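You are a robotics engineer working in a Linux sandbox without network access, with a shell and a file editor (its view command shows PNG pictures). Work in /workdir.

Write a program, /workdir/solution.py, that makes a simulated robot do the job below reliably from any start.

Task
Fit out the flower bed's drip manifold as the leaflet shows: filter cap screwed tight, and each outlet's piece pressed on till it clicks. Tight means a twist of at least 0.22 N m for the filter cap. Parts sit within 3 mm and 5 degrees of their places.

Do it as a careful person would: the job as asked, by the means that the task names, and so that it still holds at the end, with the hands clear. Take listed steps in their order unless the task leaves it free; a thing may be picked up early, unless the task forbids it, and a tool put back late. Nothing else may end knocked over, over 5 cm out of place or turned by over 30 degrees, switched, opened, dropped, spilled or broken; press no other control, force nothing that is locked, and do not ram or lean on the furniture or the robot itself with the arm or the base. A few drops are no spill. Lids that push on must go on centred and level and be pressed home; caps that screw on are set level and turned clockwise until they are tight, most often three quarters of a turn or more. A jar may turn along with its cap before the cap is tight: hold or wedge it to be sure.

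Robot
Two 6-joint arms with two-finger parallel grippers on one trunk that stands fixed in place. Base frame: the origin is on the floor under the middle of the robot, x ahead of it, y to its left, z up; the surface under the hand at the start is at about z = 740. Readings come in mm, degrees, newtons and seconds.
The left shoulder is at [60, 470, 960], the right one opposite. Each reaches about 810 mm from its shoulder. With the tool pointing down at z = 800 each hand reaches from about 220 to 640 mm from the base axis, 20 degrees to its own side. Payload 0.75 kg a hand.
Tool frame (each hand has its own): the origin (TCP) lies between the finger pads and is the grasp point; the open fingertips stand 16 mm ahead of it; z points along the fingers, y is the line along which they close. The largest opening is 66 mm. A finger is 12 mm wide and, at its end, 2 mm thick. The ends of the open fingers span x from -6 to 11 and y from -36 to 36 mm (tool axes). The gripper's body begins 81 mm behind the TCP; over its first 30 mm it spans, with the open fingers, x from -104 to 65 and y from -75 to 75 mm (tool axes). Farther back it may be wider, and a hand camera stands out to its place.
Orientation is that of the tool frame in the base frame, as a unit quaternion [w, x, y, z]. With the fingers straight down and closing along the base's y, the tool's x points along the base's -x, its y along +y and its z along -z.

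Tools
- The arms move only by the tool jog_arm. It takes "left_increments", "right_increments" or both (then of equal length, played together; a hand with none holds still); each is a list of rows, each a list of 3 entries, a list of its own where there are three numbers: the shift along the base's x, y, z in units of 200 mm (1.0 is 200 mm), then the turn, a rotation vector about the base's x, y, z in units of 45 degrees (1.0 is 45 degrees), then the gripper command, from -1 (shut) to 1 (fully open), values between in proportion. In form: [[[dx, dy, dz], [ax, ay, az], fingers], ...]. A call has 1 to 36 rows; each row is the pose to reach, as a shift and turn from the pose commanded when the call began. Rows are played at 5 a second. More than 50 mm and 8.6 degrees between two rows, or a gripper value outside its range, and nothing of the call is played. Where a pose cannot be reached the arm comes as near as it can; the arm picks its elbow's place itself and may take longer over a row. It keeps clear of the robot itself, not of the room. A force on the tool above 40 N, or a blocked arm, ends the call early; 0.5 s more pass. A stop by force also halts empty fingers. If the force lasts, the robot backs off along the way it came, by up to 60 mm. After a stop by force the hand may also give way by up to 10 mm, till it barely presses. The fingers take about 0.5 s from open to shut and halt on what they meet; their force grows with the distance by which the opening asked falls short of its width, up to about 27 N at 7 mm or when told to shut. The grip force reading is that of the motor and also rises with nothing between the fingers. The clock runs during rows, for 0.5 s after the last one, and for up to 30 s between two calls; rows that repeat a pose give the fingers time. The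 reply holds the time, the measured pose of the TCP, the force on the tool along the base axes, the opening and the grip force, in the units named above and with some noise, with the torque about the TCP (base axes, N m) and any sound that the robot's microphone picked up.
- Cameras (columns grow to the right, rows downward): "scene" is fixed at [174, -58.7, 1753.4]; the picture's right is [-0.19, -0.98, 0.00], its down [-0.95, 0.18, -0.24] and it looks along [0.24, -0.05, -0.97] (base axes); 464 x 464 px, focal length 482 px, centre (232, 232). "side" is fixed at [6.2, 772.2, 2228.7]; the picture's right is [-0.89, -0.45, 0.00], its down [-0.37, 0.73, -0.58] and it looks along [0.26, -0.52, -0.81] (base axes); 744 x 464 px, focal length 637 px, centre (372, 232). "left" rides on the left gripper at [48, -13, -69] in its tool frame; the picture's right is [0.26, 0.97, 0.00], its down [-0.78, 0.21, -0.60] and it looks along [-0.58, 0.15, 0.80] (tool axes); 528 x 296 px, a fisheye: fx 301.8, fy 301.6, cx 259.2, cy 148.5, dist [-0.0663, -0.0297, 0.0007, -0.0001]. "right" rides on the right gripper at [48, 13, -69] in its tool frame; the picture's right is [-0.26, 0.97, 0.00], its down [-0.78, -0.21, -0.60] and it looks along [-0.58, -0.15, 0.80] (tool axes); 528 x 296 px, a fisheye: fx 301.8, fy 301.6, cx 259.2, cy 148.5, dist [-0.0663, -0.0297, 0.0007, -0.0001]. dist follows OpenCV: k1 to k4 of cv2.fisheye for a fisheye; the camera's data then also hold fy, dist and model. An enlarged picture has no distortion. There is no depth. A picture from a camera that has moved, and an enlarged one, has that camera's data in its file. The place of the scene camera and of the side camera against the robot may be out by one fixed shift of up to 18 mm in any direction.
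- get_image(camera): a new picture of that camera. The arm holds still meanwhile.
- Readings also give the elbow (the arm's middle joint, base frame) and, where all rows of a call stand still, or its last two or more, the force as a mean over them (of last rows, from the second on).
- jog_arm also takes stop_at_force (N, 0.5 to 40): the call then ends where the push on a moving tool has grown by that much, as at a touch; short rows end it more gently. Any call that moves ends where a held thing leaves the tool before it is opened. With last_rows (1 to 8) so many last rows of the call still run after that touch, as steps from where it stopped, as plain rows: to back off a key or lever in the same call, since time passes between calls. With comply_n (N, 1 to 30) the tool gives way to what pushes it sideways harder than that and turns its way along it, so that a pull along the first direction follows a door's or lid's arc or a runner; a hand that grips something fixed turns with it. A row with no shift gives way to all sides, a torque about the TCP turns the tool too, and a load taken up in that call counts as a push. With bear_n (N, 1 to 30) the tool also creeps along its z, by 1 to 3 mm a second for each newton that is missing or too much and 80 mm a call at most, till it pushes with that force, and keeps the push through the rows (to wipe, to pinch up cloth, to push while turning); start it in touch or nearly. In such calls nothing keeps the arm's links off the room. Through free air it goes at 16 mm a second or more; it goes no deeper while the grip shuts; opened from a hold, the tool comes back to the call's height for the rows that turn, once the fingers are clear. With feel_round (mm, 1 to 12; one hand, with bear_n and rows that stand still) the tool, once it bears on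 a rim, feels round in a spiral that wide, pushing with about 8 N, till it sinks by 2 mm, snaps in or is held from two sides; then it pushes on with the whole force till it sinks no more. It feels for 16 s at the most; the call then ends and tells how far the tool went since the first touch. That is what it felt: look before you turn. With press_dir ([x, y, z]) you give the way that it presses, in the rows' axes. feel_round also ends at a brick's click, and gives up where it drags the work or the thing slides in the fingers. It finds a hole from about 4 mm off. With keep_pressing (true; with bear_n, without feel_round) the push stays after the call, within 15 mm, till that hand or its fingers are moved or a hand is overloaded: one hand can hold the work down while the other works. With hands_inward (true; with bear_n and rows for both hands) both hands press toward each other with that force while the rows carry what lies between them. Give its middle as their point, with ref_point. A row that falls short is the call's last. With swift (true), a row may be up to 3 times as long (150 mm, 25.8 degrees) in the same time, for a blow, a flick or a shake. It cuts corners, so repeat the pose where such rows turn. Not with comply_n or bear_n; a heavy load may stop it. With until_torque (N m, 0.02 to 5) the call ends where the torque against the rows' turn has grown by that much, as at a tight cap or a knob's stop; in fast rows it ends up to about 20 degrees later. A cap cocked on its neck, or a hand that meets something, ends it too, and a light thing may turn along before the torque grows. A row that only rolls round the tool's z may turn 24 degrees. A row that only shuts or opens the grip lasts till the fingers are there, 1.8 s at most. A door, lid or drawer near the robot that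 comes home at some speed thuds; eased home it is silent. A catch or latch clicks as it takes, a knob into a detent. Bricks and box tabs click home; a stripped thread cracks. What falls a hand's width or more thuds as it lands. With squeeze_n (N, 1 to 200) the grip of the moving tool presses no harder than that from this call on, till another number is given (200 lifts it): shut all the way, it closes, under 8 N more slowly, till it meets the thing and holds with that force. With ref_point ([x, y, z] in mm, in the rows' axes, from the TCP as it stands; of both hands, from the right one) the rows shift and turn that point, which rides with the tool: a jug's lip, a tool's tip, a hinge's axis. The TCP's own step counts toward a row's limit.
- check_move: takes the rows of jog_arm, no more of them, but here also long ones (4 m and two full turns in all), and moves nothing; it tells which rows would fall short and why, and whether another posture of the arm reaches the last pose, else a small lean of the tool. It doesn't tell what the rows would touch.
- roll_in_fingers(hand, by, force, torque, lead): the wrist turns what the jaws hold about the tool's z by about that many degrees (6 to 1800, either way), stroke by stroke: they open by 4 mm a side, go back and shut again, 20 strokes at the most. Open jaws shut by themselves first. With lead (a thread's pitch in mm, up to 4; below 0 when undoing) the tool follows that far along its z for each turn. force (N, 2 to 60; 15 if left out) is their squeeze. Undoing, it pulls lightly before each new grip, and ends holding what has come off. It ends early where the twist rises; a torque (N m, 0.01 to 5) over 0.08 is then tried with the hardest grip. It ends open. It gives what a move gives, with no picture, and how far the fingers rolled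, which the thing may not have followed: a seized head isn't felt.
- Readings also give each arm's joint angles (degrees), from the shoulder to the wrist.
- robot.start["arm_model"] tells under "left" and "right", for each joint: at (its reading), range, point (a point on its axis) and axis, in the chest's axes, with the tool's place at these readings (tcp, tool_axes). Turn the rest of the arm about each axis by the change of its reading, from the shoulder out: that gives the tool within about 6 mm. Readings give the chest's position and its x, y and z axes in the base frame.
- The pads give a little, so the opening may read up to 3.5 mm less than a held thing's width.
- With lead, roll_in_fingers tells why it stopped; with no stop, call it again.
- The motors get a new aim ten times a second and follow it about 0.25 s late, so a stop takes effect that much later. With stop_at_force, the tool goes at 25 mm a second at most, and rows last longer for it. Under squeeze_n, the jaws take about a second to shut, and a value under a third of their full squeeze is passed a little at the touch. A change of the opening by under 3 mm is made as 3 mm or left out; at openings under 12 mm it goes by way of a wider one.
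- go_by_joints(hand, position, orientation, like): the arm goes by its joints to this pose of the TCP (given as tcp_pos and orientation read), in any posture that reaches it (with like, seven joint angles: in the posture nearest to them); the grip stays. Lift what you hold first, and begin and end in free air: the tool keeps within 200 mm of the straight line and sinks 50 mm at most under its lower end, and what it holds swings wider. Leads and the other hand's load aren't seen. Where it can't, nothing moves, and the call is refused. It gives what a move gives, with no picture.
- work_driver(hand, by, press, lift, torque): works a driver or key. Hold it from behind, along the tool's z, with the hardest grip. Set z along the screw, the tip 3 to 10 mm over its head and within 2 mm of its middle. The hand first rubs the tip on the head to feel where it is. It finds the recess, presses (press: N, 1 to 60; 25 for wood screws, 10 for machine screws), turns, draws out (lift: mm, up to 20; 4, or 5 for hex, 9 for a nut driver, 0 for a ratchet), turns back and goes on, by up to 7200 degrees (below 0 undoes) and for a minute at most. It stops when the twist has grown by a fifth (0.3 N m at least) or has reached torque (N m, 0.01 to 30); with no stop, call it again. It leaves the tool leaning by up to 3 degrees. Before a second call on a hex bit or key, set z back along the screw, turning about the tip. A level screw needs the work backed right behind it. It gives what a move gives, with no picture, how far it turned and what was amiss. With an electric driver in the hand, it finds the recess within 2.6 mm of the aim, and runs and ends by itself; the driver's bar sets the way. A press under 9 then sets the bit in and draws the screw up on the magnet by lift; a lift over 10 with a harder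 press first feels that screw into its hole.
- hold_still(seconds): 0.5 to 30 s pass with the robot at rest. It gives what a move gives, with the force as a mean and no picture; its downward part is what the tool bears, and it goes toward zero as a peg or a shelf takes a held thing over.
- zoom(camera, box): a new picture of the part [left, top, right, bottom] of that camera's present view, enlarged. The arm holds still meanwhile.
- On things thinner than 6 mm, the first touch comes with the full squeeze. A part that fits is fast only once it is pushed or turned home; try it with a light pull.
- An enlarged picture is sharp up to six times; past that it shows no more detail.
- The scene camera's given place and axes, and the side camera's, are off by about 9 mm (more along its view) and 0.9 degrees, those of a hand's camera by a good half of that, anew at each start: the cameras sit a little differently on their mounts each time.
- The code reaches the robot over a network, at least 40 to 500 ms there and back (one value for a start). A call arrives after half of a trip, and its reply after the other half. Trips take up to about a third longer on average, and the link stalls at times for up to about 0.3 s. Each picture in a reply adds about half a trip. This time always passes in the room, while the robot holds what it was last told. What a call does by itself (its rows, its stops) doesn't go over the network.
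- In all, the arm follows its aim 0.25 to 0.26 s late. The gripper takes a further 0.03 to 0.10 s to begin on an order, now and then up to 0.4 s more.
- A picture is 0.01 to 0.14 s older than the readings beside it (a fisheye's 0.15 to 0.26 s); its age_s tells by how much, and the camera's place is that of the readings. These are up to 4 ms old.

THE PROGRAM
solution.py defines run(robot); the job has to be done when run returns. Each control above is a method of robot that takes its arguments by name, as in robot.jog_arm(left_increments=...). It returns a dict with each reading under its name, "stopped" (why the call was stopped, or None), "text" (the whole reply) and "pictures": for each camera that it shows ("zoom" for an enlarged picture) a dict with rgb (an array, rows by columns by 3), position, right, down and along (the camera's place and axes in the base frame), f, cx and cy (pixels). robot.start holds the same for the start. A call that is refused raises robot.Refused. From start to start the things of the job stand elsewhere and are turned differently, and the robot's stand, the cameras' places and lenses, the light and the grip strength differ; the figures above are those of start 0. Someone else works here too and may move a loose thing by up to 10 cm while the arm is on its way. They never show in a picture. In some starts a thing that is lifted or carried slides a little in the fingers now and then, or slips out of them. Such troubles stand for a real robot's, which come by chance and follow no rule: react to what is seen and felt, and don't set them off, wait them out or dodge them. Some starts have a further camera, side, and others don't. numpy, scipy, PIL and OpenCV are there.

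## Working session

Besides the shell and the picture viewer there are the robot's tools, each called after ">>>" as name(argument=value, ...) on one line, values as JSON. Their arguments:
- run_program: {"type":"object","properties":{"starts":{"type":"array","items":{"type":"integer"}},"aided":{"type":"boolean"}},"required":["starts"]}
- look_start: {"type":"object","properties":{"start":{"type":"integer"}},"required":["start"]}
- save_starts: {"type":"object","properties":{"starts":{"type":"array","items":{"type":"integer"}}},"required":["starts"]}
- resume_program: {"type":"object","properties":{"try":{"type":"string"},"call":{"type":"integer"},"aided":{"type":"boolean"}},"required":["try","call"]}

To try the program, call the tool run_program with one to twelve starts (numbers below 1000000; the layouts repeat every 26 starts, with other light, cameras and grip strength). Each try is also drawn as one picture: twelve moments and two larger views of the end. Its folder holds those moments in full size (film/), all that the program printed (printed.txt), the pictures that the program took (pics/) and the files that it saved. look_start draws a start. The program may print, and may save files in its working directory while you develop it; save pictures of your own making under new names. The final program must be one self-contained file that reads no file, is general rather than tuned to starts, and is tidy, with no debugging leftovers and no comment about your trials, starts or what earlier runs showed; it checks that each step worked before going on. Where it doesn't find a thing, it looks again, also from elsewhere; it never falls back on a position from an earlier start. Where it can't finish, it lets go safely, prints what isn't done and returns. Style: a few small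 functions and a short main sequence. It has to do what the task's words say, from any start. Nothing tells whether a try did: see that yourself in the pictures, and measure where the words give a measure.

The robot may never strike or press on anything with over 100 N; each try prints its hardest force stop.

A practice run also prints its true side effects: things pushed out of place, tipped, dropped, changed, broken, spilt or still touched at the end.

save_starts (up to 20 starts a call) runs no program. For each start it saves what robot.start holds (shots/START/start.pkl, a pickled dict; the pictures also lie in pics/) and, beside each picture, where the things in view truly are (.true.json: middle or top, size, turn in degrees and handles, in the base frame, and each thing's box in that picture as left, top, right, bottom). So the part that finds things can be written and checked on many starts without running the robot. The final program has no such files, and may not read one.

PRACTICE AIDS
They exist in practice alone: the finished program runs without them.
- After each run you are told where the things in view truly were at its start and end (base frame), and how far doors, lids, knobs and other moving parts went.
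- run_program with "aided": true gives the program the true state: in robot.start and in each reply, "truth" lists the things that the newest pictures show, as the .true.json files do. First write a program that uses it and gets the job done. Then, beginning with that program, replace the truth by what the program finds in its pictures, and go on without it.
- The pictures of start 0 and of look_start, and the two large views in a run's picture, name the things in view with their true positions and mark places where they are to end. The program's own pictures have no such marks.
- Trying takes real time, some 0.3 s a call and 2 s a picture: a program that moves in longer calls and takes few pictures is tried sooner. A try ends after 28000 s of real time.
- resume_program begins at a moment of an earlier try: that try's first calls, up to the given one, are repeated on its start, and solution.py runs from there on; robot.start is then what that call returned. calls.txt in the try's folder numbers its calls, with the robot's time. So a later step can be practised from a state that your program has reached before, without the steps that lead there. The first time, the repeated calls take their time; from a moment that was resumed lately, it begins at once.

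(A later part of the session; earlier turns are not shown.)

```bash
cd /workdir && cat src/70_bench.py src/80_plan.py
```

```text
# ---------------------------------------------------------------- finding the things
@dataclass(eq=False)
class Part:
    kind: Kind
    pose: np.ndarray
    fast: bool = False      # it is right home on its seat
    missed: int = 0         # how often it was looked for there in vain

    @property
    def middle(self):
        return apply(self.pose, Z * self.kind.length / 2)

    @property
    def stands(self):
        return abs(self.pose[2, 2]) > 0.7

    @property
    def floor(self):
        return self.middle[2] - (self.kind.length / 2 if self.stands else self.kind.width / 2)

    @property
    def reversed(self):
        return self.pose @ spin(180 * X, Z * self.kind.length / 2)

    @property
    def hull(self):
        rim = about(Z, np.arange(0, 360, 30)) @ X * self.kind.radius
        return apply(self.pose, np.vstack([rim, rim + Z * self.kind.length]))

    def facing(self, tool, always=False):
        """The same pose; if the part stands, turned about its own axis so that its y is the tool's."""
        y = self.pose[:3, :3].T @ tool[:3, 1]
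        return self.pose @ spin((heading(y) - 90) * Z * (always or self.stands))

    def obstacles(self, base=frame()):
        return [Obstacle(base @ self.pose @ shift(Z * (p[0, 1] + p[-1, 1]) / 2), (p[:, 0].max(), np.ptp(p[:, 1]) / 2))
                for p, _, _ in self.kind.shape.solids]


def resting(kind, place, tilt, yaw=0, floor=TABLE):
    """The pose of a part that stands (tilt 0 or 180) or lies (90) with its middle over a place."""
    height = (kind.radius + kind.width / 2) / 2 if tilt == 90 else kind.length / 2
    slope = np.degrees((kind.radius - kind.width / 2) / kind.length) * (tilt == 90)
    rotation = turn(yaw * Z) @ turn((tilt - slope) * Y)
    return frame(rotation, (place[0], place[1], floor + height)) @ shift(-Z * kind.length / 2)


def on_table(pose):
    return frame(turn(heading(pose[:3, 0]) * Z), (*pose[:2, 3], TABLE))


def best_match(view, patches, yaws):
    """The pose on the table at which flat patches (map, plane, x range, y range) match their maps best."""
    found, cell, count = [], 3.0, 400
    lens = np.array([[view.focal, 0, view.centre[0]], [0, view.focal, view.centre[1]], [0, 0, 1]])
    for yaw in yaws:
        corner = frame(turn(yaw * Z), (520, 0, TABLE)) @ shift(-(X + Y) * cell * count / 2)
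        score = 0
        for image, height, xs, ys in patches:
            plane = inv(view.pose) @ corner @ shift((np.mean(xs), np.mean(ys), height))
            flat = cv2.warpPerspective(image, lens @ plane[:3, [0, 1, 3]] * (cell, cell, 1), (count, count),
                                       flags=cv2.INTER_LINEAR | cv2.WARP_INVERSE_MAP, borderValue=0.3)
            score = score + cv2.blur(flat, (int(np.ptp(xs) / cell) | 1, int(np.ptp(ys) / cell) | 1)) / len(patches)
        row, column = np.unravel_index(score.argmax(), score.shape)
        found.append((score.max(), corner @ shift((column * cell, row * cell, 0))))
    return max(found, key=lambda match: match[0])[1]


def tone_map(view, tone):
    return view.tones[TONES.index(tone)]


def find_manifold(view):
    dark = tone_map(view, "dark")
    pale = tone_map(view, "grey") * (1 - dark)
    patches = [(dark, 45, (-80, 145), (-9, 9)), (dark, 60, (-126, -90), (-18, 18)),
               (pale, 22, (-70, 160), (34, 52)), (pale, 22, (-70, 160), (-52, -34)),
               (tone_map(view, "label") / 2, 22, (-68, 148), (-52, -34)), (tone_map(view, "brass"), 45, (-160, -138), (-6, 6)),
               *[(view.timber, 10, (-150, 150), (side * 64, side * 76)) for side in (-1, 1)],
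               *[(view.timber / 2, 10, (side * 174, side * 186), (-50, 50)) for side in (-1, 1)]]
    pose = best_match(view, patches, range(0, 360, 4))
    return fit(view, MANIFOLD, pose, (6, 5, 8, 0.3, 0.3, 1.5))


def fit_manifold(view, shape, guess, spread, pivot):
    """The outlets are all alike, so the fit is tried one outlet farther each way as well."""
    rough, fine = fit(view, shape, guess, spread, pivot).pose, np.minimum(np.divide(spread, 2), (3, 3, 3, 1, 1, 1))
    return best_fit(fit(view, shape, rough @ shift(step * X), fine, pivot) for step in (0, -36, 36))


def find_leaflet(view):
    paper = tone_map(view, "white")
    patches = [(paper, 6, (2, 10), ys) for ys in ((-208, -190), (-190, 0), (0, 190), (190, 208))]
    patches += [(view.timber, 0, (-12, -3), ys) for ys in ((-210, 0), (0, 210))]
    patches += [(view.timber, 6, (2, 10), (side * 214, side * 232)) for side in (-1, 1)]
    patches += [(paper, 100, (20, 70), (-190, 190))]
    pose = best_match(view, patches, range(-50, 51, 2))
    return fit(view, block("white", LEAFLET_SHEET, 5), pose, (5, 6, 5, 0.3, 0.7, 1.5))


def blobs(view, tone, least, most):
    """The middle pixels of the free patches of a tone whose area on the table (mm2) is in this range."""
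    mask = (tone_map(view, tone) > 0.5) & (view.free > 0)
    _, _, stats, middles = cv2.connectedComponentsWithStats(mask.astype(np.uint8))
    areas = stats[1:, 4] * (apply(inv(view.pose), view.ground(middles[1:], TABLE + 20))[:, 2] / view.focal) ** 2
    return middles[1:][(least < areas) & (areas < most)]


def gapes(view, part):
    """Whether a standing part shows its dark, open end on top."""
    top = part.middle + Z * part.kind.length / 2
    rim = top + about(Z, np.arange(0, 360, 30)) @ X * 0.8 * part.kind.radius
    shades = sample(view.rgb, view.project(np.vstack([top, rim]))[None])[0].sum(1)
    return shades[0] < 0.75 * np.median(shades[1:])


def recognise(view, kinds, near, floor=TABLE):
    """The part, of these like-coloured kinds, whose outline best explains the colour near a place."""
    pixels = np.argwhere((tone_map(view, kinds[0].tone) > 0.5) & (view.free > 0))[:, ::-1]
    pixels = pixels[norm(view.ground(pixels, near[2]) - near, axis=1) < max(max(k.length, 2 * k.radius) for k in kinds)]
    if len(pixels) < 20:
        return None
    centres = [view.project(near), np.percentile(pixels, (2, 98), axis=0).mean(0)]
    centres = centres[:1 + (norm(np.subtract(*view.ground(centres, near[2]))) > 3)]
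    found = []
    for kind, centre in product(kinds, centres):
        lies = [(90, yaw) for yaw in range(0, 180 if kind is SCREEN else 360, 30)] * (kind is not RING)
        for tilt, yaw in [(0, 0)] + [(180, 0)] * (kind not in (RING, SCREEN)) + lies:
            middle = view.ground(centre, Part(kind, resting(kind, near, tilt, 0, floor)).middle[2])
            result = fit(view, kind.shape, resting(kind, middle, tilt, yaw, floor),
                         (2.5, 2.5, 1, 0, 0, 10 * (tilt == 90)), shift(middle))
            part = Part(kind, result.pose)
            if tilt == 90 or kind not in (CAP, STOPPER) or gapes(view, part) == (tilt == 180):
                found.append((result.share, part))
    found.sort(key=lambda f: -f[0])
    DBG("recognise", near, [(round(s, 2), p.kind.name, p.pose[:3, 2].round(1)) for s, p in found[:1]])
    return found[0][1] if found[0][0] > 0.55 else None


class Bench:
    """What is known of the things on the table, and the fixed cameras that watch them."""

    def __init__(self, robot):
        self.robot, self.arms = robot, [Arm(robot, "left"), Arm(robot, "right")]
        fixed = {name: p for name, p in robot.start["pictures"].items() if name in ("scene", "side")}
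        self.woods = {name: wood_colour(picture["rgb"]) for name, picture in fixed.items()}
        self.cameras = {name: View(fixed[name], self.woods[name]) for name in sorted(fixed)}
        self.manifold = self.leaflet = None
        self.loose, self.fitted, self.calibrated = [], [], False

    @property
    def clicked(self):
        return any(arm.clicked for arm in self.arms)

    def listen(self):
        for arm in self.arms:
            arm.clicked = False

    def shape(self, but=None):
        return sum((part.kind.shape.at(part.pose) for part in self.fitted if part is not but), MANIFOLD)

    def floor(self, place):
        return TABLE + 22 * (abs(apply(inv(self.manifold), place)[:2]) < (165, 55)).all()

    def obstacles(self, but=None):
        m = self.manifold
        fixed = [] if m is None else [
            Obstacle(shift(TABLE * Z), (185, 700, 103)),
            Obstacle(m @ shift(11 * Z), (165, 55, 11)), Obstacle(m @ frame(turn(90 * Y), (-8, 0, 40)), (14, 160)),
            Obstacle(m @ shift((FILTER_X, 0, 41)), (24, 19)), Obstacle(m @ shift((FILTER_X, 0, 71)), (17, 11)),
            *[Obstacle(m @ shift((x, 0, 55)), half) for x in OUTLET_X for half in ((9, 5), (4, 14))],
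            Obstacle(self.leaflet @ LEAFLET_FACE @ shift((141, 0, -40)), (151, 219, 46))]
        return sum([part.obstacles() for part in self.loose if part is not but]
                   + [part.obstacles(m) for part in self.fitted if part is not but], fixed)

    def park(self, but=None):
        for arm in self.arms:
            if arm is not but and not arm.parked:
                arm.travel(arm.pose(arm.rest), self.obstacles())

    def send(self, arm, goal):
        self.park(but=arm)
        arm.travel(goal, self.obstacles())

    def look(self, camera, at=None, size=50):
        """A picture from a fixed camera: all of it, or enlarged to what lies within `size` of a point."""
        whole = self.cameras[camera]
        if at is None:
            return View(self.robot.get_image(camera=camera)["pictures"][camera], self.woods[camera], whole.pose)
        half = size * whole.focal / apply(inv(whole.pose), at)[2]
        middle = np.clip(whole.project(at), half, whole.size - half)
        window = [int(v) for v in (*np.maximum(middle - half, 0), *np.minimum(middle + half, whole.size))]
        return View(self.robot.zoom(camera=camera, box=window)["pictures"]["zoom"], self.woods[camera], whole.pose)

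    def find_furniture(self):
        """Finds the manifold and the leaflet, with the next camera where one fails."""
        manifold = leaflet = Fit(None)
        for camera in 2 * list(self.cameras):
            view = self.look(camera)
            if manifold.share < 0.5:
                rough, doubt = find_manifold(view).pose, (3, 3, 8, 0.5, 0.5, 1)
                if self.calibrated:
                    rough, doubt = on_table(rough), (4, 4, 0.5, 0, 0, 1)
                manifold = fit(self.look(camera, rough[:3, 3] + 30 * Z, 190), self.shape(), rough, doubt)
            if leaflet.share < 0.35:
                leaflet = find_leaflet(view)
            DBG("furniture", camera, manifold.share, manifold.pose[:3, 3], heading(manifold.pose[:3, 0]), leaflet.share, leaflet.pose[:3, 3], heading(leaflet.pose[:3, 0]))
            if manifold.share >= 0.5 and leaflet.share >= 0.35:
                self.manifold, self.leaflet = on_table(manifold.pose), on_table(leaflet.pose)
                return
        raise Setback("the manifold or its leaflet is not to be seen")

    def viewpoints(self, arm, count):
        """Safe poses, as unlike as may be, from which the hand's camera faces the manifold."""
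        poses = []
        for far, x, aside, tilt in product((230, 140), (0, -70, 70), (0, -35, 35, -70, 70), (15, -10, 35, 50)):
            target = apply(self.manifold, (x, 0, 50))
            rotation = turn((heading(target - arm.chain.shoulder) + aside) * Z) @ turn((180 - tilt) * Y)
            poses.append(frame(rotation, target + rotation @ (0.17, 0, -0.98) * far))
        poses = np.array(poses)
        poses = poses[(arm.leeway(arm.angles(poses)) > 12) & (arm.angles(poses)[:, 2] > 45) & (poses[:, 2, 3] > TABLE + 125)
                      & (hand_room(poses, OPEN, self.obstacles()) > 45)]
        joints, chosen = arm.angles(poses) * (2, 2, 1, 0.7, 0.7, 0.4), [0]
        while len(chosen) < min(count, len(poses)):
            chosen.append(norm(joints[:, None] - joints[chosen], axis=2).min(1).argmax())
        return poses[chosen]

    def adjust(self, sightings, rough):
        """Solves for the joint offsets, the tool errors and the manifold's pose. Returns the sightings that agree."""
        doubt = np.r_[np.tile([1.5, 0.5, 0.7, 4, 2, 4, 1, 0.7, 1, 0.4, 0.4, 0.4], 2), 20, 20, 1]

        def errors(values):
            x = values * doubt
            self.manifold = rough @ frame(turn(x[26] * Z), (x[24], x[25], 0))
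            for arm, own in zip(self.arms, (x[:12], x[12:24])):
                arm.offsets, arm.tool = own[:6], frame(turn(own[9:]), own[6:9])
            gaps = [inv(self.manifold) @ arm.pose(joints) @ arm.mount.pose @ seen for arm, joints, seen in sightings]
            return np.array([np.r_[gap[:3, 3] / 0.7, turn_of(gap[:3, :3]) / 0.25] for gap in gaps])

        def misses(values):
            error = errors(values).ravel()
            return np.r_[error / (1 + (error / 3) ** 2) ** 0.25, values]

        left = errors(least_squares(misses, np.zeros(27)).x)
        DBG("adjust", [round(norm(e), 1) for e in left])
        return [sighting for sighting, error in zip(sightings, left) if norm(error) < 7]

    def take_sightings(self, arm, sightings, rough):
        """Looks at the manifold from several poses of this arm, until six sightings agree."""
        agreed = 0
        for pose in self.viewpoints(arm, 10):
            arm.travel(pose, self.obstacles())
            if arm.mount.share < 0.9:
                arm.find_camera()
            view, spread = arm.look(), (8, 8, 6, 2, 2, 2) if agreed > 1 else (14, 14, 9, 3, 3, 4)
            result = fit_manifold(view, self.shape(), self.manifold, spread, shift(arm.pose()[:3, 3]))
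            DBG("sighting", arm.side, result.share, result.count, arm.joints)
            if result.share > 0.55 and result.count > 150:
                sightings.append((arm, arm.joints, inv(view.pose) @ result.pose))
                agreed = sum(sighting[0] is arm for sighting in self.adjust(sightings, rough))
            if agreed == 6:
                break
        self.park()
        if agreed < 4 or not arm.mount.share:
            raise Setback("the %s hand's camera does not make out the manifold" % arm.side)

    def calibrate(self):
        """Learns each arm's true geometry, and the fixed cameras' true poses, by looking at the manifold."""
        sightings, rough = [], self.manifold
        self.adjust(sightings, rough)
        for arm in self.arms:
            arm.opening = OPEN
            self.take_sightings(arm, sightings, rough)
        self.find_furniture()
        if norm(apply(self.manifold - rough, SLAB), axis=1).max() > 6:
            raise Setback("the manifold has been moved")
        self.adjust(self.adjust(sightings, rough), rough)
        DBG("calibrated", self.manifold[:3, 3], heading(self.manifold[:3, 0]), [a.offsets for a in self.arms], [a.tool[:3, 3] for a in self.arms])
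        DBG_SAVE("sightings", [(a.side, q, a.mount.pose @ s) for a, q, s in sightings])
        for camera, whole in self.cameras.items():
            view = self.look(camera, self.manifold[:3, 3] + 30 * Z, 210)
            result = fit_manifold(view, self.shape(), self.manifold, (9, 9, 14, 0.6, 0.6, 0.7), whole.pose)
            DBG("camera", camera, result.share)
            if result.share > 0.5:
                whole.pose = self.manifold @ inv(result.pose) @ whole.pose
        self.calibrated = True

    def survey(self, look, kinds=KINDS):
        """Adds the loose parts of these kinds that a camera shows."""
        view = look()
        for body in [apply(self.leaflet, LEAFLET_SHEET)] + [apply(self.manifold, part.hull) for part in self.fitted]:
            view.cover(body, 2)
        for tone in dict.fromkeys(kind.tone for kind in sorted(kinds, key=lambda k: k.tone in ("grey", "white"))):
            if tone in ("grey", "white"):
                view.cover(apply(self.manifold, SLAB), 2)
            least, most = {"grey": (700, 4500), "white": (100, 750)}.get(tone, (50, 1800))
            for pixel in blobs(view, tone, least, most):
                place = view.ground(pixel, self.floor(view.ground(pixel, TABLE + 33)) + 14)
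                known = any(norm(view.ground(pixel, p.middle[2]) - p.middle) < max(p.kind.length / 2, p.kind.radius) + 4
                            for p in self.loose)
                if 170 < place[0] < 860 and abs(place[1]) < 760 and not known:
                    alike = [kind for kind in KINDS if kind.tone == tone]
                    self.loose += filter(None, [recognise(look(place, 60), alike, place, place[2] - 14)])

    def take_stock(self):
        """Finds the manifold, the leaflet and the loose parts, with both arms out of the way."""
        self.park()
        self.find_furniture()
        if not self.calibrated:
            DBG_LEAFLET(self)
            self.calibrate()
        self.loose = []
        self.survey(partial(self.look, "scene"))

    def lookouts(self):
        """Ways to look over the table: each fixed camera, then each hand's camera from several places."""
        self.park()
        yield from (partial(self.look, camera) for camera in self.cameras)
        for arm, waist, joints in product(self.arms, (-10, 20, 50), ([-5, 95, 0, 70, 0], [20, 62, 0, 55, 0])):
            pose = arm.pose(np.r_[waist, joints])
            if hand_room(pose[None], OPEN, self.obstacles())[0] > 40:
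                arm.opening = OPEN
                self.send(arm, pose)
                yield arm.look

    def find(self, kind):
        """A loose part of this kind; where none is known, it is looked for from everywhere."""
        lookouts = self.lookouts()
        while not any(part.kind is kind for part in self.loose):
            look = next(lookouts, None)
            if look is None:
                raise Setback("no %s is to be seen" % kind.name)
            self.survey(look, [kind])
        return next(part for part in self.loose if part.kind is kind)

    def see_seat(self, arm, seat):
        """The seat's pose as this hand's camera shows it; follows the manifold if that has shifted."""
        spot = (self.manifold @ seat.pose)[:3, 3]
        view = arm.look(spot, 90)
        view.cover(arm.held.hull if arm.load else apply(self.manifold, seat.hull))
        seen = fit_twice(view, self.shape(but=seat), self.manifold, (1.5, 1.5, 1.2, 0.4, 0.4, 0.4),
                         (6, 6, 1, 0.2, 0.2, 2), shift(spot))
        DBG_IMG("seat", seen)
        DBG("seat", seen.share, seen.count, DIFF(self.manifold, seen.pose, shift(spot)))
        found = (seen.pose @ seat.pose)[:3, 3]
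        if seen.share < 0.35 or norm(found - spot) > 9:
            raise Setback("the manifold is not where it was")
        if norm((found - spot)[:2]) > 2:
            self.manifold = on_table(seen.pose)
        return frame(self.manifold[:3, :3], found)


# ---------------------------------------------------------------- choosing grasps
LOOK_HEIGHT = 40
PINCHES = ((1, PAD, 0), (0.7, np.array([4.5, 0, 13]), 2))    # liking, point of the pads, height over the waist


@dataclass
class Plan:
    """Which arm goes to what tool pose at what opening, and where it lays a part down that it cannot fit."""
    merit: float
    arm: Arm = None
    pose: np.ndarray = None
    opening: float = OPEN
    stopover: np.ndarray = None


def best(plans):
    return max([Plan(0), *plans], key=lambda plan: plan.merit)


def all_round(pose, step):
    return np.array([spin(angle * Z, pose[:3, 3]) @ pose for angle in range(0, 360, step)])


def merit(arm, poses, opening, obstacles, heights=(0, LOOK_HEIGHT)):
    """How well each tool pose suits, 1 at best; below 0 if it is blocked or out of reach at one of the heights."""
    ease = np.tanh(np.min([arm.leeway(arm.angles(raised(poses, height))) for height in heights], 0) / 16)
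    clear = np.full(len(poses), -1.0)
    if (ease > 0).any():
        clear[ease > 0] = np.tanh(hand_room(poses[ease > 0], min(opening, OPEN), obstacles) / 7)
    return np.where(clear > 0, ease * clear, clear)


def off_floor(poses, floor):
    """Tool poses, raised if need be so that the fingertips go no lower than what a part rests on."""
    poses = poses.copy()
    lowest = (poses[..., 2, :3] @ box((-1, 10), [0], [16]).T).min(-1)
    poses[..., 2, 3] = np.maximum(poses[..., 2, 3], floor - lowest)
    return poses


def seat_choice(arm, load, seat, obstacles):
    """The best way to have a held part on its seat."""
    kind = load.kind
    poses = all_round(raised(seat, kind.stages[-1]), 3) @ inv(load.pose)
    scores = merit(arm, poses, 2 * kind.radius + 1, obstacles, (0, kind.entry - kind.stages[-1] + 12))
    return Plan(scores.max(), arm, raised(poses[scores.argmax()], -kind.stages[-1]))


def fitting_holds(arms, kind, seat, obstacles):
    """Each arm and hold (the part's pose in the tool's frame) with which the part can be fitted, and how well."""
    holds = []
    for arm, slant, (liking, pad, up) in product(arms, kind.slants, PINCHES):
        hold = frame(turn((slant - 180) * Y), pad) @ shift(-(kind.waist + up) * Z)
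        liking *= 1 - abs(slant - kind.slants[0]) / 110
        holds.append((liking * seat_choice(arm, Part(kind, hold), seat, obstacles).merit, arm, hold))
    top = max(hold[0] for hold in holds)
    if top <= 0:
        raise Setback("no arm reaches the seat of the " + kind.name)
    return [hold for hold in holds if hold[0] > top / 4]


def direct_plan(part, holds, obstacles):
    """The best way to take the part as it lies and fit it."""
    poses = [part.pose] + [part.reversed] * (part.kind is SCREEN)
    poses, plans = all_round(part.pose, 6) if part.stands else np.array(poses), []
    for (score, arm, hold), spare in product(sorted(holds, key=lambda hold: -hold[0]), (24, 12)):
        if score > best(plans).merit:
            picks = off_floor(poses @ inv(hold), part.floor)
            scores = score * (0.8 + spare / 120) * merit(arm, picks, part.kind.width + spare, obstacles)
            plans.append(Plan(scores.max(), arm, picks[scores.argmax()], part.kind.width + spare))
    return best(plans)


def any_grasps(arms, part, obstacles):
    """The best ways to lift the part at all, from each side and at each tilt."""
    kind, grasps = part.kind, []
    for side, tilts in product(range(0, 360, 30), ((0, 12, -12), (22, 30, 36, 42, 47, 52), (-22, -30, -36, -42))):
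        likings, picks, opening = [], [], 0
        for yaw, tilt, (liking, pad, up) in product(range(side - 15, side + 15, 5), tilts, PINCHES):
            point = apply(part.pose, (kind.waist + up) * Z) if part.pose[2, 2] > 0.7 else part.middle
            rotation = turn((heading(part.pose[:3, 2]) + yaw) * Z) @ turn((180 - tilt) * Y)
            skew, across = (0, 1) if part.stands else abs(turn(yaw * Z)[1, :2])
            width = kind.length * skew + 2 * kind.radius * across
            if width < OPEN - 11:
                likings.append(liking * (1 - 0.4 * skew - 0.9 * skew * across) * (1 - abs(tilt) / 150))
                picks.append(frame(rotation, point - rotation @ pad))
                opening = max(opening, width + 14)
        for arm in arms if picks else []:
            picks = off_floor(np.array(picks), part.floor)
            scores = likings * merit(arm, picks, opening, obstacles)
            grasps.append(Plan(scores.max(), arm, picks[scores.argmax()], opening))
    return sorted(grasps, key=lambda grasp: -grasp.merit)


def free_poses(kind, tilt, obstacles):
    """Poses of a part at free places on the table, twelve turns at each."""
    spots = box(range(270, 640, 45), range(-495, 496, 45), [TABLE + 10])
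    spots = spots[np.min([obstacle.distance(spots) for obstacle in obstacles], 0) > 55]
    return np.array([resting(kind, spot, tilt, yaw) for spot in spots for yaw in range(0, 360, 30)])


def stopover_plan(part, grasps, holds, obstacles):
    """The best way to lay the part where an arm can then take it and fit it."""
    kind, tilt = part.kind, 0 if part.pose[2, 2] > 0.7 else 90
    poses = free_poses(kind, tilt, obstacles)
    onward = np.zeros(len(poses))
    for score, arm, hold in sorted(holds, key=lambda hold: -hold[0]):
        todo = (onward < 0.8 * score) & ((poses @ inv(hold))[:, 2, 2] < -0.6)
        if todo.any():
            onward[todo] = np.maximum(onward[todo], score * merit(arm, poses[todo] @ inv(hold), kind.width + 24, obstacles))
    onward = onward.reshape(-1, 12)
    onward = ndimage.uniform_filter1d(onward, 3, mode="wrap") if tilt else np.repeat(onward.max(1), 12)
    onward = onward.ravel() * (1 - norm(poses[:, :3, 3] - part.middle, axis=1) / 2000)
    good, plans = np.flatnonzero(onward > onward.max() / 3), []
    for grasp in grasps:
        good = good[grasp.merit * onward[good] > 1.1 * best(plans).merit]
        if not len(good):
            break
        stops = poses[good] @ inv(part.facing(grasp.pose)) @ grasp.pose
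        scores = grasp.merit * onward[good] * merit(grasp.arm, stops, grasp.opening, obstacles)
        plans.append(Plan(scores.max(), grasp.arm, grasp.pose, grasp.opening, stops[scores.argmax()]))
    return best(plans)


def choose_plan(bench, part, seat):
    obstacles = bench.obstacles(but=part)
    holds = fitting_holds(bench.arms, part.kind, bench.manifold @ seat.pose, obstacles)
    plan = direct_plan(part, holds, obstacles)
    if plan.merit < 0.45 * max(hold[0] for hold in holds):
        other = stopover_plan(part, any_grasps(bench.arms, part, obstacles), holds, obstacles)
        plan = other if 0.55 * other.merit > plan.merit else plan
    if plan.merit <= 0:
        raise Setback("no arm can take the " + part.kind.name)
    return plan
```

```bash
cd /workdir && cat src/85_handle.py src/90_job.py; cat dev/dbg.py
```

```text
# ---------------------------------------------------------------- handling a part
def fit_twice(view, shape, guess, narrow, wide, pivot):
    """Fits near the guess and, where that is not borne out well, farther off too."""
    result = fit(view, shape, guess, narrow, pivot)
    if result.share < 0.65:
        other = fit(view, shape, fit(view, shape, guess, wide, pivot).pose, narrow, pivot)
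        result = other if other.share > result.share + 0.08 else result
    return result


def holds_load(arm):
    return arm.load is not None and arm.width > 10


def see_hold(bench, arm):
    """Finds how the part sits in the fingers, where it may have slid."""
    if not holds_load(arm):
        raise Setback("the part is not in the fingers")
    kind, hold = arm.load.kind, arm.load.pose
    view = arm.look(arm.held.middle, max(kind.length / 2, kind.radius) + 20)
    squash = np.diag([1, (arm.width + 0.4) / kind.width if arm.width < kind.shut + 3 else 1, 1, 1])
    shape = kind.shape.at(inv(hold) @ squash @ hold).among(bench.shape().at(inv(arm.held.pose) @ bench.manifold))
    seen = fit_twice(view, shape, arm.held.pose, (1.2, 0.5, 1.2, 2, 4, 2), (4, 0.5, 4, 3, 14, 3), arm.pose() @ shift(PAD))
    DBG_IMG("hold", seen)
    DBG("hold", kind.name, seen.share, seen.count, DIFF(arm.held.pose, seen.pose, arm.pose() @ shift(PAD)), "width", arm.width, arm.reply[arm.side + "_gripper_force"])
    gap = min(solid.distance(apply(arm.pose(), PAD + 3 * Z)) for solid in Part(kind, seen.pose).obstacles())
    DBG("gap", gap)
    if seen.share < 0.35 or gap > 3:
        raise Setback("the %s is not seen in the fingers" % kind.name)
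    arm.load.pose = inv(arm.pose()) @ seen.pose


def pick(bench, part, plan):
    """Looks at the part from close by, grips it and lifts it."""
    arm, kind = plan.arm, part.kind
    arm.opening = min(plan.opening, OPEN)
    bench.send(arm, raised(plan.pose, LOOK_HEIGHT))
    seen = fit_twice(arm.look(part.middle, 50), kind.shape, part.pose, (3, 3, 1, 0, 0, 5 * (not part.stands)),
                     (6, 6, 2, 0, 0, 12 * (not part.stands)), shift(part.middle))
    DBG_IMG("pick", seen)
    DBG("pick", kind.name, seen.share, DIFF(part.pose, seen.pose, shift(part.middle)))
    if seen.share < 0.45:
        raise Setback("the %s is not where it was" % kind.name)
    goal, part.pose = off_floor(seen.pose @ inv(part.pose) @ plan.pose, bench.floor(part.middle) - 2), seen.pose
    if kind is SCREEN and part.pose[:3, 2] @ goal[:3, 2] > 0:
        part.pose = part.reversed
    arm.settle(raised(goal, 22), 1.5)
    arm.touch(goal, 5)
    if norm(apply(arm.pose() - goal, PAD)) < 9:
        arm.settle(goal, 1.0)
    if norm(apply(arm.pose() - goal, PAD)) > 5:
        raise Setback("the fingers do not get round the " + kind.name)
    if kind is RING:    # it is so flat that the fingertips have to rest on the table
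        arm.touch(raised(goal, -3.5), 2)
    arm.grip(kind.shut)
    DBG("gripped", arm.width, arm.reply[arm.side + "_gripper_force"], (arm.pose() - goal)[:3, 3], norm(swing(goal[:3, 2], -Z)))
    arm.load = Part(kind, inv(arm.pose()) @ part.pose)
    arm.load.pose = shift(-Y * arm.load.middle[1]) @ arm.load.pose
    bench.loose.remove(part)
    arm.glide(raised(goal, 20), 6)
    see_hold(bench, arm)


def let_go(arm):
    """Opens the fingers just clear of the part and lifts them straight up."""
    kind = arm.load.kind
    arm.grip(max(arm.width + 8, 2 * kind.radius + 5))
    arm.load = None
    arm.touch(raised(arm.pose(), kind.length - kind.waist + 25), 5)


def lay_down(bench, arm, goal):
    bench.send(arm, raised(goal, 25))
    see_hold(bench, arm)
    goal = raised(goal, TABLE - apply(goal, arm.load.hull)[:, 2].min() - 0.5)
    arm.touch(off_floor(goal, TABLE))
    bench.loose.append(arm.held)
    let_go(arm)


def put_aside(bench, arm):
    """Lays whatever the arm holds on the nearest good spot of the table."""
    kind, obstacles, plans = arm.load.kind, bench.obstacles(), []
    for tilt in (0, 90)[:1 + (kind is not RING)]:
        poses = free_poses(kind, tilt, obstacles) @ inv(arm.load.facing(frame(), always=True))
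        scores = merit(arm, poses, arm.width + 8, obstacles) * (1 - norm(poses[:, :3, 3] - arm.held.middle, axis=1) / 900)
        plans.append(Plan(scores.max() * (1 if (tilt == 0) == (0 in kind.slants) else 0.3), arm, poses[scores.argmax()]))
    if best(plans).merit <= 0:
        raise Setback("there is no place to lay the %s down" % kind.name)
    bench.send(arm, raised(best(plans).pose, 25))
    arm.touch(off_floor(best(plans).pose, TABLE))
    let_go(arm)


def line_up(bench, arm, seat):
    """Brings the held part just over its seat. Returns the tool pose that would have it seated."""
    kind = seat.kind
    for _ in range(3):
        plan = seat_choice(arm, arm.load, bench.manifold @ seat.pose, bench.obstacles())
        if plan.merit < -0.2:
            break
        bench.send(arm, raised(plan.pose, kind.entry + 18))
        arm.glide(raised(plan.pose, kind.entry + 8), 4)
        spot = bench.see_seat(arm, seat)[:3, 3]
        see_hold(bench, arm)
        upright = turn(swing(arm.held.pose[:3, 2], Z)) @ arm.held.pose[:3, :3]
        goal = frame(upright, spot) @ inv(arm.load.pose)
        if norm(apply(goal - plan.pose, [PAD, -80 * Z]), axis=1).max() < 6:
            return goal
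    raise Setback("the %s cannot be brought over its seat as it is held" % kind.name)


def sink(bench, arm, goal):
    """Lowers the held part to a pose; where it catches on a rim, it is eased to each side in turn."""
    aside = np.zeros(3)
    for angle in (0, 0, 70, -70, 140, -140, 0, 0):
        with suppress(Setback):
            arm.touch(shift(aside) @ goal)
        off = apply(arm.pose() - goal, arm.load.pose[:3, 3])
        DBG("lower", arm.load.kind.name, off, "w", arm.width)
        if off[2] < 2 or bench.clicked:
            return True
        aside = 1.4 * (about(Z, angle) @ unit(off * (-1, -1, 0)) - Z)
    return off[2] < 3.5


def ease_over_rim(bench, arm, goal):
    """A ring that catches on the neck's rim tips up on that side; it is eased that way until it is past."""
    rim = (goal @ arm.load.pose)[2, 3] + 21
    for _ in range(4):
        see_hold(bench, arm)
        lean = arm.held.pose[:3, 2] * (1, 1, 0)
        DBG("rim", arm.held.pose[2, 3] - rim, 57 * norm(lean))
        if arm.held.pose[2, 3] + 18 * norm(lean) < rim:
            return True
        goal = shift(-1.5 * unit(lean) * (norm(lean) > 0.06) - Z) @ goal
        arm.touch(raised(goal, RING.stages[-1]))
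    return False


def lower(bench, arm, goal):
    """Lowers the held part by stages. Returns whether it went down and stands true on its seat."""
    kind, spot = arm.load.kind, (goal @ arm.load.pose)[:3, 3]
    for start, end in zip((kind.entry + 3, *kind.stages), kind.stages):
        arm.settle(raised(goal, start), 0.6, arm.load.pose[:3, 3])
        if not sink(bench, arm, raised(goal, end)):
            return False
    if kind is RING:
        return ease_over_rim(bench, arm, goal)
    if bench.clicked:
        return True
    see_hold(bench, arm)
    off = arm.held.pose[:3, 3] - spot
    DBG("lowered", off, norm(swing(arm.held.pose[:3, 2], Z)))
    return norm(off[:2]) < 3.5 and off[2] < kind.stages[-1] + 4 and norm(swing(arm.held.pose[:3, 2], Z)) < 10


def set_on(bench, arm, seat):
    """Sets the held part on its seat; after misses it tries farther and nearer, where the camera is least sure."""
    for farther in (0, 0, 0, 2, -2):
        goal = line_up(bench, arm, seat)
        sight = unit((goal @ (arm.load.pose - arm.mount.pose))[:3, 3] * (1, 1, 0))
        if lower(bench, arm, shift(farther * sight) @ goal):
            seat.missed = 0
            return let_go(arm)
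        arm.touch(raised(goal, seat.kind.entry + 18))
    raise Setback("the %s does not go onto its seat" % seat.kind.name)


def fetch(bench, seat):
    """Picks up a part for the seat, laying it down on the way if it has to be gripped anew. Returns the arm."""
    part = bench.find(seat.kind)
    for _ in range(4):
        plan = choose_plan(bench, part, seat)
        DBG("PLAN", seat.kind.name, plan.arm.side, plan.merit, plan.stopover is not None)
        pick(bench, part, plan)
        if plan.stopover is None:
            return plan.arm
        lay_down(bench, plan.arm, plan.stopover)
        part = bench.loose[-1]
    raise Setback("no grip on the %s serves to fit it" % seat.kind.name)


def move_hemmed_in(bench, seats):
    """Moves out, while that is still easy, the parts that the fitted ones will be in the way of."""
    for part in list(bench.loose):
        turns = [i for i, seat in enumerate(seats) if seat.kind is part.kind]
        if not turns or norm(apply(inv(bench.manifold), part.middle) * (0.6, 1, 0)) > 210:
            continue
        now = bench.obstacles(but=part)
        then = sum((seat.obstacles(bench.manifold) for seat in seats[:turns[-1]]), now)
        later = best(any_grasps(bench.arms, part, then)).merit
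        grasps = any_grasps(bench.arms, part, now) if later < 0.15 else []
        if best(grasps).merit > 1.4 * later:
            holds = fitting_holds(bench.arms, part.kind, bench.manifold @ seats[turns[-1]].pose, then)
            plan = stopover_plan(part, grasps, holds, then)
            DBG("EARLY", part.kind.name, later, plan.merit)
            if plan.merit > 0:
                pick(bench, part, plan)
                lay_down(bench, plan.arm, plan.stopover)


# ---------------------------------------------------------------- making a part fast
LEAD = 3 / 360      # mm that the cap sinks for each degree
TIGHT = 0.3         # N m beyond what the free cap reads: a margin over the 0.22 that is asked for


def see_on_seat(bench, arm, seat):
    """Where the part that was set on truly is, and where its seat is. One that is missed twice counts as loose."""
    kind, place = seat.kind, bench.see_seat(arm, seat)
    view = arm.look(apply(place, Z * (kind.length + kind.stages[-1]) / 2), kind.radius + 32)
    shape = kind.shape.among(bench.shape(but=seat).at(inv(seat.pose)))
    seen = best_fit(fit(view, shape, raised(place, height), (0.8, 0.8, 2, 1.5, 1.5, 0))
                    for height in np.arange(0, kind.stages[-1] + 4, 5))
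    if kind is RING and (seen.share < 0.5 or seen.pose[2, 3] > place[2, 3] + 2.5):
        cocked = all_round(raised(place, 13) @ spin(20 * X), 45)
        seen = best_fit([seen] + [fit(view, shape, pose, (1.2, 1.2, 2, 7, 7, 0)) for pose in cocked])
    DBG_IMG("on seat", seen)
    DBG("on seat", kind.name, seen.share, seen.count, DIFF(place, seen.pose, place))
    seat.missed = seat.missed + 1 if seen.share < 0.46 else 0
    if seat.missed > 1:
        bench.fitted.remove(seat)
    if seat.missed:
        raise Setback("the %s is not seen on its seat" % kind.name)
    return seen.pose, place


def poise(bench, seat, point):
    """Brings the fingertips over a point of the seat's frame. Returns the arm and, in that frame, its pose there."""
    kind, place, plans = seat.kind, bench.manifold @ seat.pose, []
    for arm, slant in product(bench.arms, UPRIGHT):
        poses = all_round(place @ frame(turn((180 - slant) * Y), point), 5) @ shift((-9 if slant else -4.5, 0, -16))
        scores = merit(arm, poses, kind.span, bench.obstacles(but=seat), (-30, 40))
        plans.append(Plan(scores.max() * (1 - slant / 120) * (0.5 if arm.parked else 1), arm, poses[scores.argmax()]))
    plan = best(plans)
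    if plan.merit <= 0:
        raise Setback("no arm can press on the " + kind.name)
    DBG("poise", plan.arm.side, plan.merit, norm(swing(plan.pose[:3, 2], -Z)))
    plan.arm.opening = 48
    bench.send(plan.arm, raised(plan.pose, 25))
    return plan.arm, inv(place) @ plan.pose


def press_home(bench, seat):
    """Presses on the piece with the fingertips, ever harder, until it clicks."""
    if bench.clicked:
        return
    kind, (arm, tool) = seat.kind, poise(bench, seat, seat.kind.face * Z)
    seen, place = see_on_seat(bench, arm, seat)
    goal = shift(apply(seen - place, kind.face * Z)) @ place @ tool
    arm.opening = kind.span
    arm.settle(raised(goal, kind.length - kind.face + 3), 0.8)
    arm.touch(raised(goal, -1), 2)
    joints = arm.joints
    for forces in ((1, 8), (8, 13), (13, 19), (19, 25), (25, 31)):
        if bench.clicked or arm.press(joints, *forces) or arm.pose()[2, 3] < goal[2, 3] - 7:
            break
        DBG("press", forces[1], (arm.pose() - goal)[:3, 3], arm.reply.get(arm.side + "_mean force"))
    arm.touch(raised(goal, 25), 5)
    if not bench.clicked:
        raise Setback("the %s has not clicked" % kind.name)


def bed_down(bench, seat):
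    """Sees that the screen or the ring has gone right down; if not, nudges its high side down and outward."""
    kind, point = seat.kind, (108 - seat.kind.seat) * Z
    for _ in range(5):
        arm, tool = poise(bench, seat, point)
        seen, place = see_on_seat(bench, arm, seat)
        if seen[2, 3] - place[2, 3] < 2.5 and norm(swing(seen[:3, 2], Z)) < 5:
            return
        outward = unit(seen[2, :3] * (1, 1, 0)) * (kind is RING)
        aimed, point = point, apply(inv(place) @ seen, 21 * outward + kind.face * Z)
        if norm((point - aimed)[:2]) < 6:
            goal = place @ shift(point - aimed) @ tool
            arm.grip(0)
            arm.settle(raised(goal, 3))
            arm.touch(shift(seen[:3, :3] @ outward * 4 - 10 * Z) @ goal, 2)
            arm.touch(raised(goal, 25), 5)
    raise Setback("the %s does not go down" % kind.name)


def screwing_stroke(bench, seat):
    """The arm that can turn the cap best, its pose on the cap, and how far clockwise it can go from there."""
    place, strokes = bench.manifold @ seat.pose, []
    for arm, slant in product(bench.arms, UPRIGHT):
        poses = all_round(frame(turn((180 - slant) * Y), 30 * Z), 6)[::-1] @ shift(-PAD * (slant > 0, 1, 1))
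        scores = merit(arm, place @ poses, 58, bench.obstacles(but=seat))
        for count in (5, 9, 15, 23, 31, 39):
            worst = ndimage.minimum_filter1d(scores, count, mode="wrap")
            liking = count ** 0.5 * (1 - slant / 100) * (0.7 if arm.parked else 1)
            strokes.append((worst.max() * liking, arm, poses[worst.argmax() - count // 2], 6 * (count - 1)))
    score, *stroke = max(strokes, key=lambda s: s[0])
    if score <= 0:
        raise Setback("no arm can turn the filter cap")
    return stroke


def is_tight(twists):
    """Whether the twist has lately been well over that of the free cap, twice."""
    free = np.median([0.15] + [twist for twist in twists if twist < 0.4])
    return sum(twist > max(free, 0) + TIGHT for twist in twists[-4:]) > 1


def turn_cap(arm, poses, free, twists):
    """One stroke: turns the gripped cap, lets go and turns back. Past the first `free` poses it goes
    one at a time and notes the twist, until the cap is tight. Returns the pose at which it ended."""
    at = 0
    while at < len(poses) - 1 and not is_tight(twists):
        if abs(arm.width + 1.7 - CAP.width) > 4:
            raise Setback("the fingers have no good hold on the filter cap")
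        if at == 1 and free > 1:
            arm.twist(poses[1:free + 1], until_torque=0.5)
            at, free = max(norm(poses[:, :3, 1] - arm.pose()[:3, 1], axis=1).argmin(), 1), 0
        else:
            arm.twist(poses[at:at + 2])
            at += 1
        twists.append(arm.reply[arm.side + "_moment"][2])
    DBG("turn", at, len(poses), (arm.pose() - poses[at])[:3, 3].round(1), arm.width, len(twists), " ".join("%d" % (100 * t) for t in twists[-min(at, 60):]))
    arm.grip(58)
    arm.follow(arm.angles(poses[:at + 1:2][::-1]))
    return at


def screw_tight(bench, seat):
    """Turns the cap clockwise, stroke by stroke, until it is felt to be tight and seen to be down on the ring."""
    arm, tool, sweep = screwing_stroke(bench, seat)
    angles = np.arange(0, sweep + 1, 4)
    stroke = np.array([frame(turn(-angle * Z), -angle * LEAD * Z) @ tool for angle in angles])
    arm.opening = 58
    bench.send(arm, raised(bench.manifold @ seat.pose @ tool, 42))
    seen, place = see_on_seat(bench, arm, seat)
    height, twists = seen[2, 3] - place[2, 3], []
    DBG("stroke", arm.side, sweep, norm(swing(tool[:3, 2], -Z)), height)
    while height > -6 and not is_tight(twists):
        poses, free = raised(place, max(height, 0)) @ stroke, np.count_nonzero(height - angles[1:] * LEAD > 1.5)
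        arm.settle(poses[0], 1)
        arm.grip(0)
        if arm.width < 30:
            bench.fitted.remove(seat)
            raise Setback("the filter cap is not on its seat")
        height -= LEAD * angles[turn_cap(arm, poses, free, twists)]
    arm.touch(raised(place @ tool, 42), 6)
    seen, place = see_on_seat(bench, arm, seat)
    if not is_tight(twists) or seen[2, 3] - place[2, 3] > 4:
        raise Setback("the filter cap is not tight yet")
    print("The filter cap stopped at a twist of %.2f N m." % max(twists[-4:]))


# ---------------------------------------------------------------- the job
def free_hands(bench):
    """Backs the hands off, lays down what they may still hold, and parks them."""
    for arm in bench.arms:
        if not arm.parked and not holds_load(arm):
            arm.load = None
            arm.grip(arm.width + 9)
        with suppress(Setback):
            if arm.pose()[2, 3] < TABLE + 150:
                arm.touch(raised(arm.pose(), 40), 6)
        if arm.load:
            with suppress(Setback):
                bench.find_furniture()
            put_aside(bench, arm)
    bench.park()


def persist(bench, action, *arguments):
    """Does a step; after a setback it frees the hands, looks again and tries anew. Returns whether it worked."""
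    for attempt in range(9):
        try:
            if attempt:
                free_hands(bench)
                bench.calibrated &= attempt != 5
                bench.take_stock()
            action(bench, *arguments)
            return True
        except (Setback, bench.robot.Refused) as setback:
            print("Setback:", setback)
            DBG("SETBACK", setback)
    return False


def fit_part(bench, seat):
    if seat not in bench.fitted:
        arm, seat.missed = fetch(bench, seat), 1
        bench.listen()
        try:
            set_on(bench, arm, seat)
        finally:    # after a setback too, for the part may have slipped onto its seat
            bench.fitted.append(seat)
    {SCREEN: bed_down, RING: bed_down, CAP: screw_tight}.get(seat.kind, press_home)(bench, seat)
    seat.fast = True


def run(robot):
    steps = [(SCREEN, FILTER_X), (RING, FILTER_X), (CAP, FILTER_X), *zip(OUTLET_PIECES, OUTLET_X)]
    bench, seats = Bench(robot), [Part(kind, shift((x, 0, kind.seat))) for kind, x in steps]
    if persist(bench, Bench.take_stock):
        persist(bench, move_hemmed_in, seats)
        if all(persist(bench, fit_part, seat) for seat in seats) and persist(bench, Bench.park):
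            print("Done: the filter cap is tight and all six pieces have clicked home.")
            return
    persist(bench, free_hands)
    print("Not done:", ", ".join(seat.kind.name for seat in seats if not seat.fast) or "parking the hands")


import pickle, time, os
np.set_printoptions(precision=2, suppress=True, linewidth=250, legacy='1.25')
_LOG = open('log.txt', 'w'); _REC = open('rec.pkl', 'wb'); _S = {'t': 0, 'call': 0, 'fit': None}
def _f(x):
    return '%.2f' % x if isinstance(x, (float, np.floating)) else str(x).replace('array', '')
def DBG(*a):
    print('#%d %.0fs' % (_S['call'], _S['t']), *map(_f, a), file=_LOG, flush=True)
def DBG_SAVE(name, x):
    pickle.dump((name, _S['call'], x), _REC); _REC.flush()
def DBG_FIT(view, shape, guess, res, terms, support, ch):
    res.dbg = (view, terms[3], support, ch, guess)
def DBG_IMG(name, *results):
    results = [r for r in results if hasattr(r, 'dbg')]
    if not results: return
    view = results[0].dbg[0]; im = np.clip(view.rgb * 1.2, 0, 255).astype(np.uint8)
    for r in results:
        for q, s in zip(np.round(r.dbg[1]).astype(int), r.dbg[2]): im[q[1], q[0]] = (0, 255, 255) if s > .4 else (255, 0, 255)
    cv2.imwrite('d%04d_%s.jpg' % (_S['call'], name.replace(' ', '_')), im[..., ::-1], [cv2.IMWRITE_JPEG_QUALITY, 92, cv2.IMWRITE_JPEG_SAMPLING_FACTOR, cv2.IMWRITE_JPEG_SAMPLING_FACTOR_444])
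    DBG_SAVE('img', (name, view.pose, [(r.dbg[4], r.pose, r.share) for r in results], np.packbits(view.free)))
def DBG_NOTE(arm, r):
    _S['t'] = r['time']; h = arm.side
    DBG_SAVE('note', (h, r['time'], getattr(arm, 'order', None), arm.reading, r.get(h + '_mean force', r[h + '_wrist_force']), r[h + '_moment'], arm.width, r['stopped']))
    extra = [l for l in r['text'].split('\n') if not l.startswith(('time', 'left_', 'right_', 'chest', 'left joints allow', 'right joints allow', 'stops so far'))]
    if extra: DBG('TEXT', h, extra)
def DBG_FOLLOW(arm, path, pull, miss):
    DBG('   mv', arm.side[0], len(path), arm.pose(path[-1])[:3, 3].round(1), 'err', (arm.pose()[:3, 3] - arm.pose(path[-1])[:3, 3]).round(1), 'miss', miss, 'pull', pull[-1].round(1), 'bias', arm.bias, 'band', arm.band)
class _Counted:
    def __init__(s, robot): s._r = robot; s.start = robot.start; s.Refused = robot.Refused
    def __getattr__(s, k):
        def call(**kw):
            _S['call'] += 1
            r = getattr(s._r, k)(**kw)
            if r.get('truth'): _S['truth'] = r['truth']; DBG_SAVE('truth', r['truth'])
            return r
        return call
def TRUTH(name):
    return [(t['centre'], t['tilt'], t['yaw']) for t in _S.get('truth', []) if t['name'] in name]
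_run = run
def run(robot):
    t = time.time()
    try: _run(_Counted(robot))
    finally: DBG('real', time.time() - t, 'cpu', time.process_time())
def DBG_LOOK(arm, at):
    arm.look(at, 50); DBG('LOOK', [(t['name'], t['centre'], t['tilt'], t['yaw']) for t in _S.get('truth', []) if norm(np.subtract(t['centre'], at)[:2]) < 15])
def DIFF(a, b, pivot):
    d = inv(pivot) @ b @ inv(a) @ pivot
    return np.r_[d[:3, 3], turn_of(d[:3, :3])].round(1)
def DBG_LEAFLET(bench):
    v = bench.look("scene", apply(bench.leaflet @ LEAFLET_FACE, (141, 0, 0)), 230)
    q = v.project(apply(bench.leaflet @ LEAFLET_FACE, [(282, 211, 0), (282, -211, 0), (0, -211, 0), (0, 211, 0)]))
    H = cv2.getPerspectiveTransform(q.astype(np.float32), np.float32([(0, 0), (480, 0), (480, 320), (0, 320)]))
    cv2.imwrite('leaflet.png', cv2.warpPerspective(np.clip(v.rgb * 1.2, 0, 255).astype(np.uint8), H, (480, 320))[..., ::-1])
```

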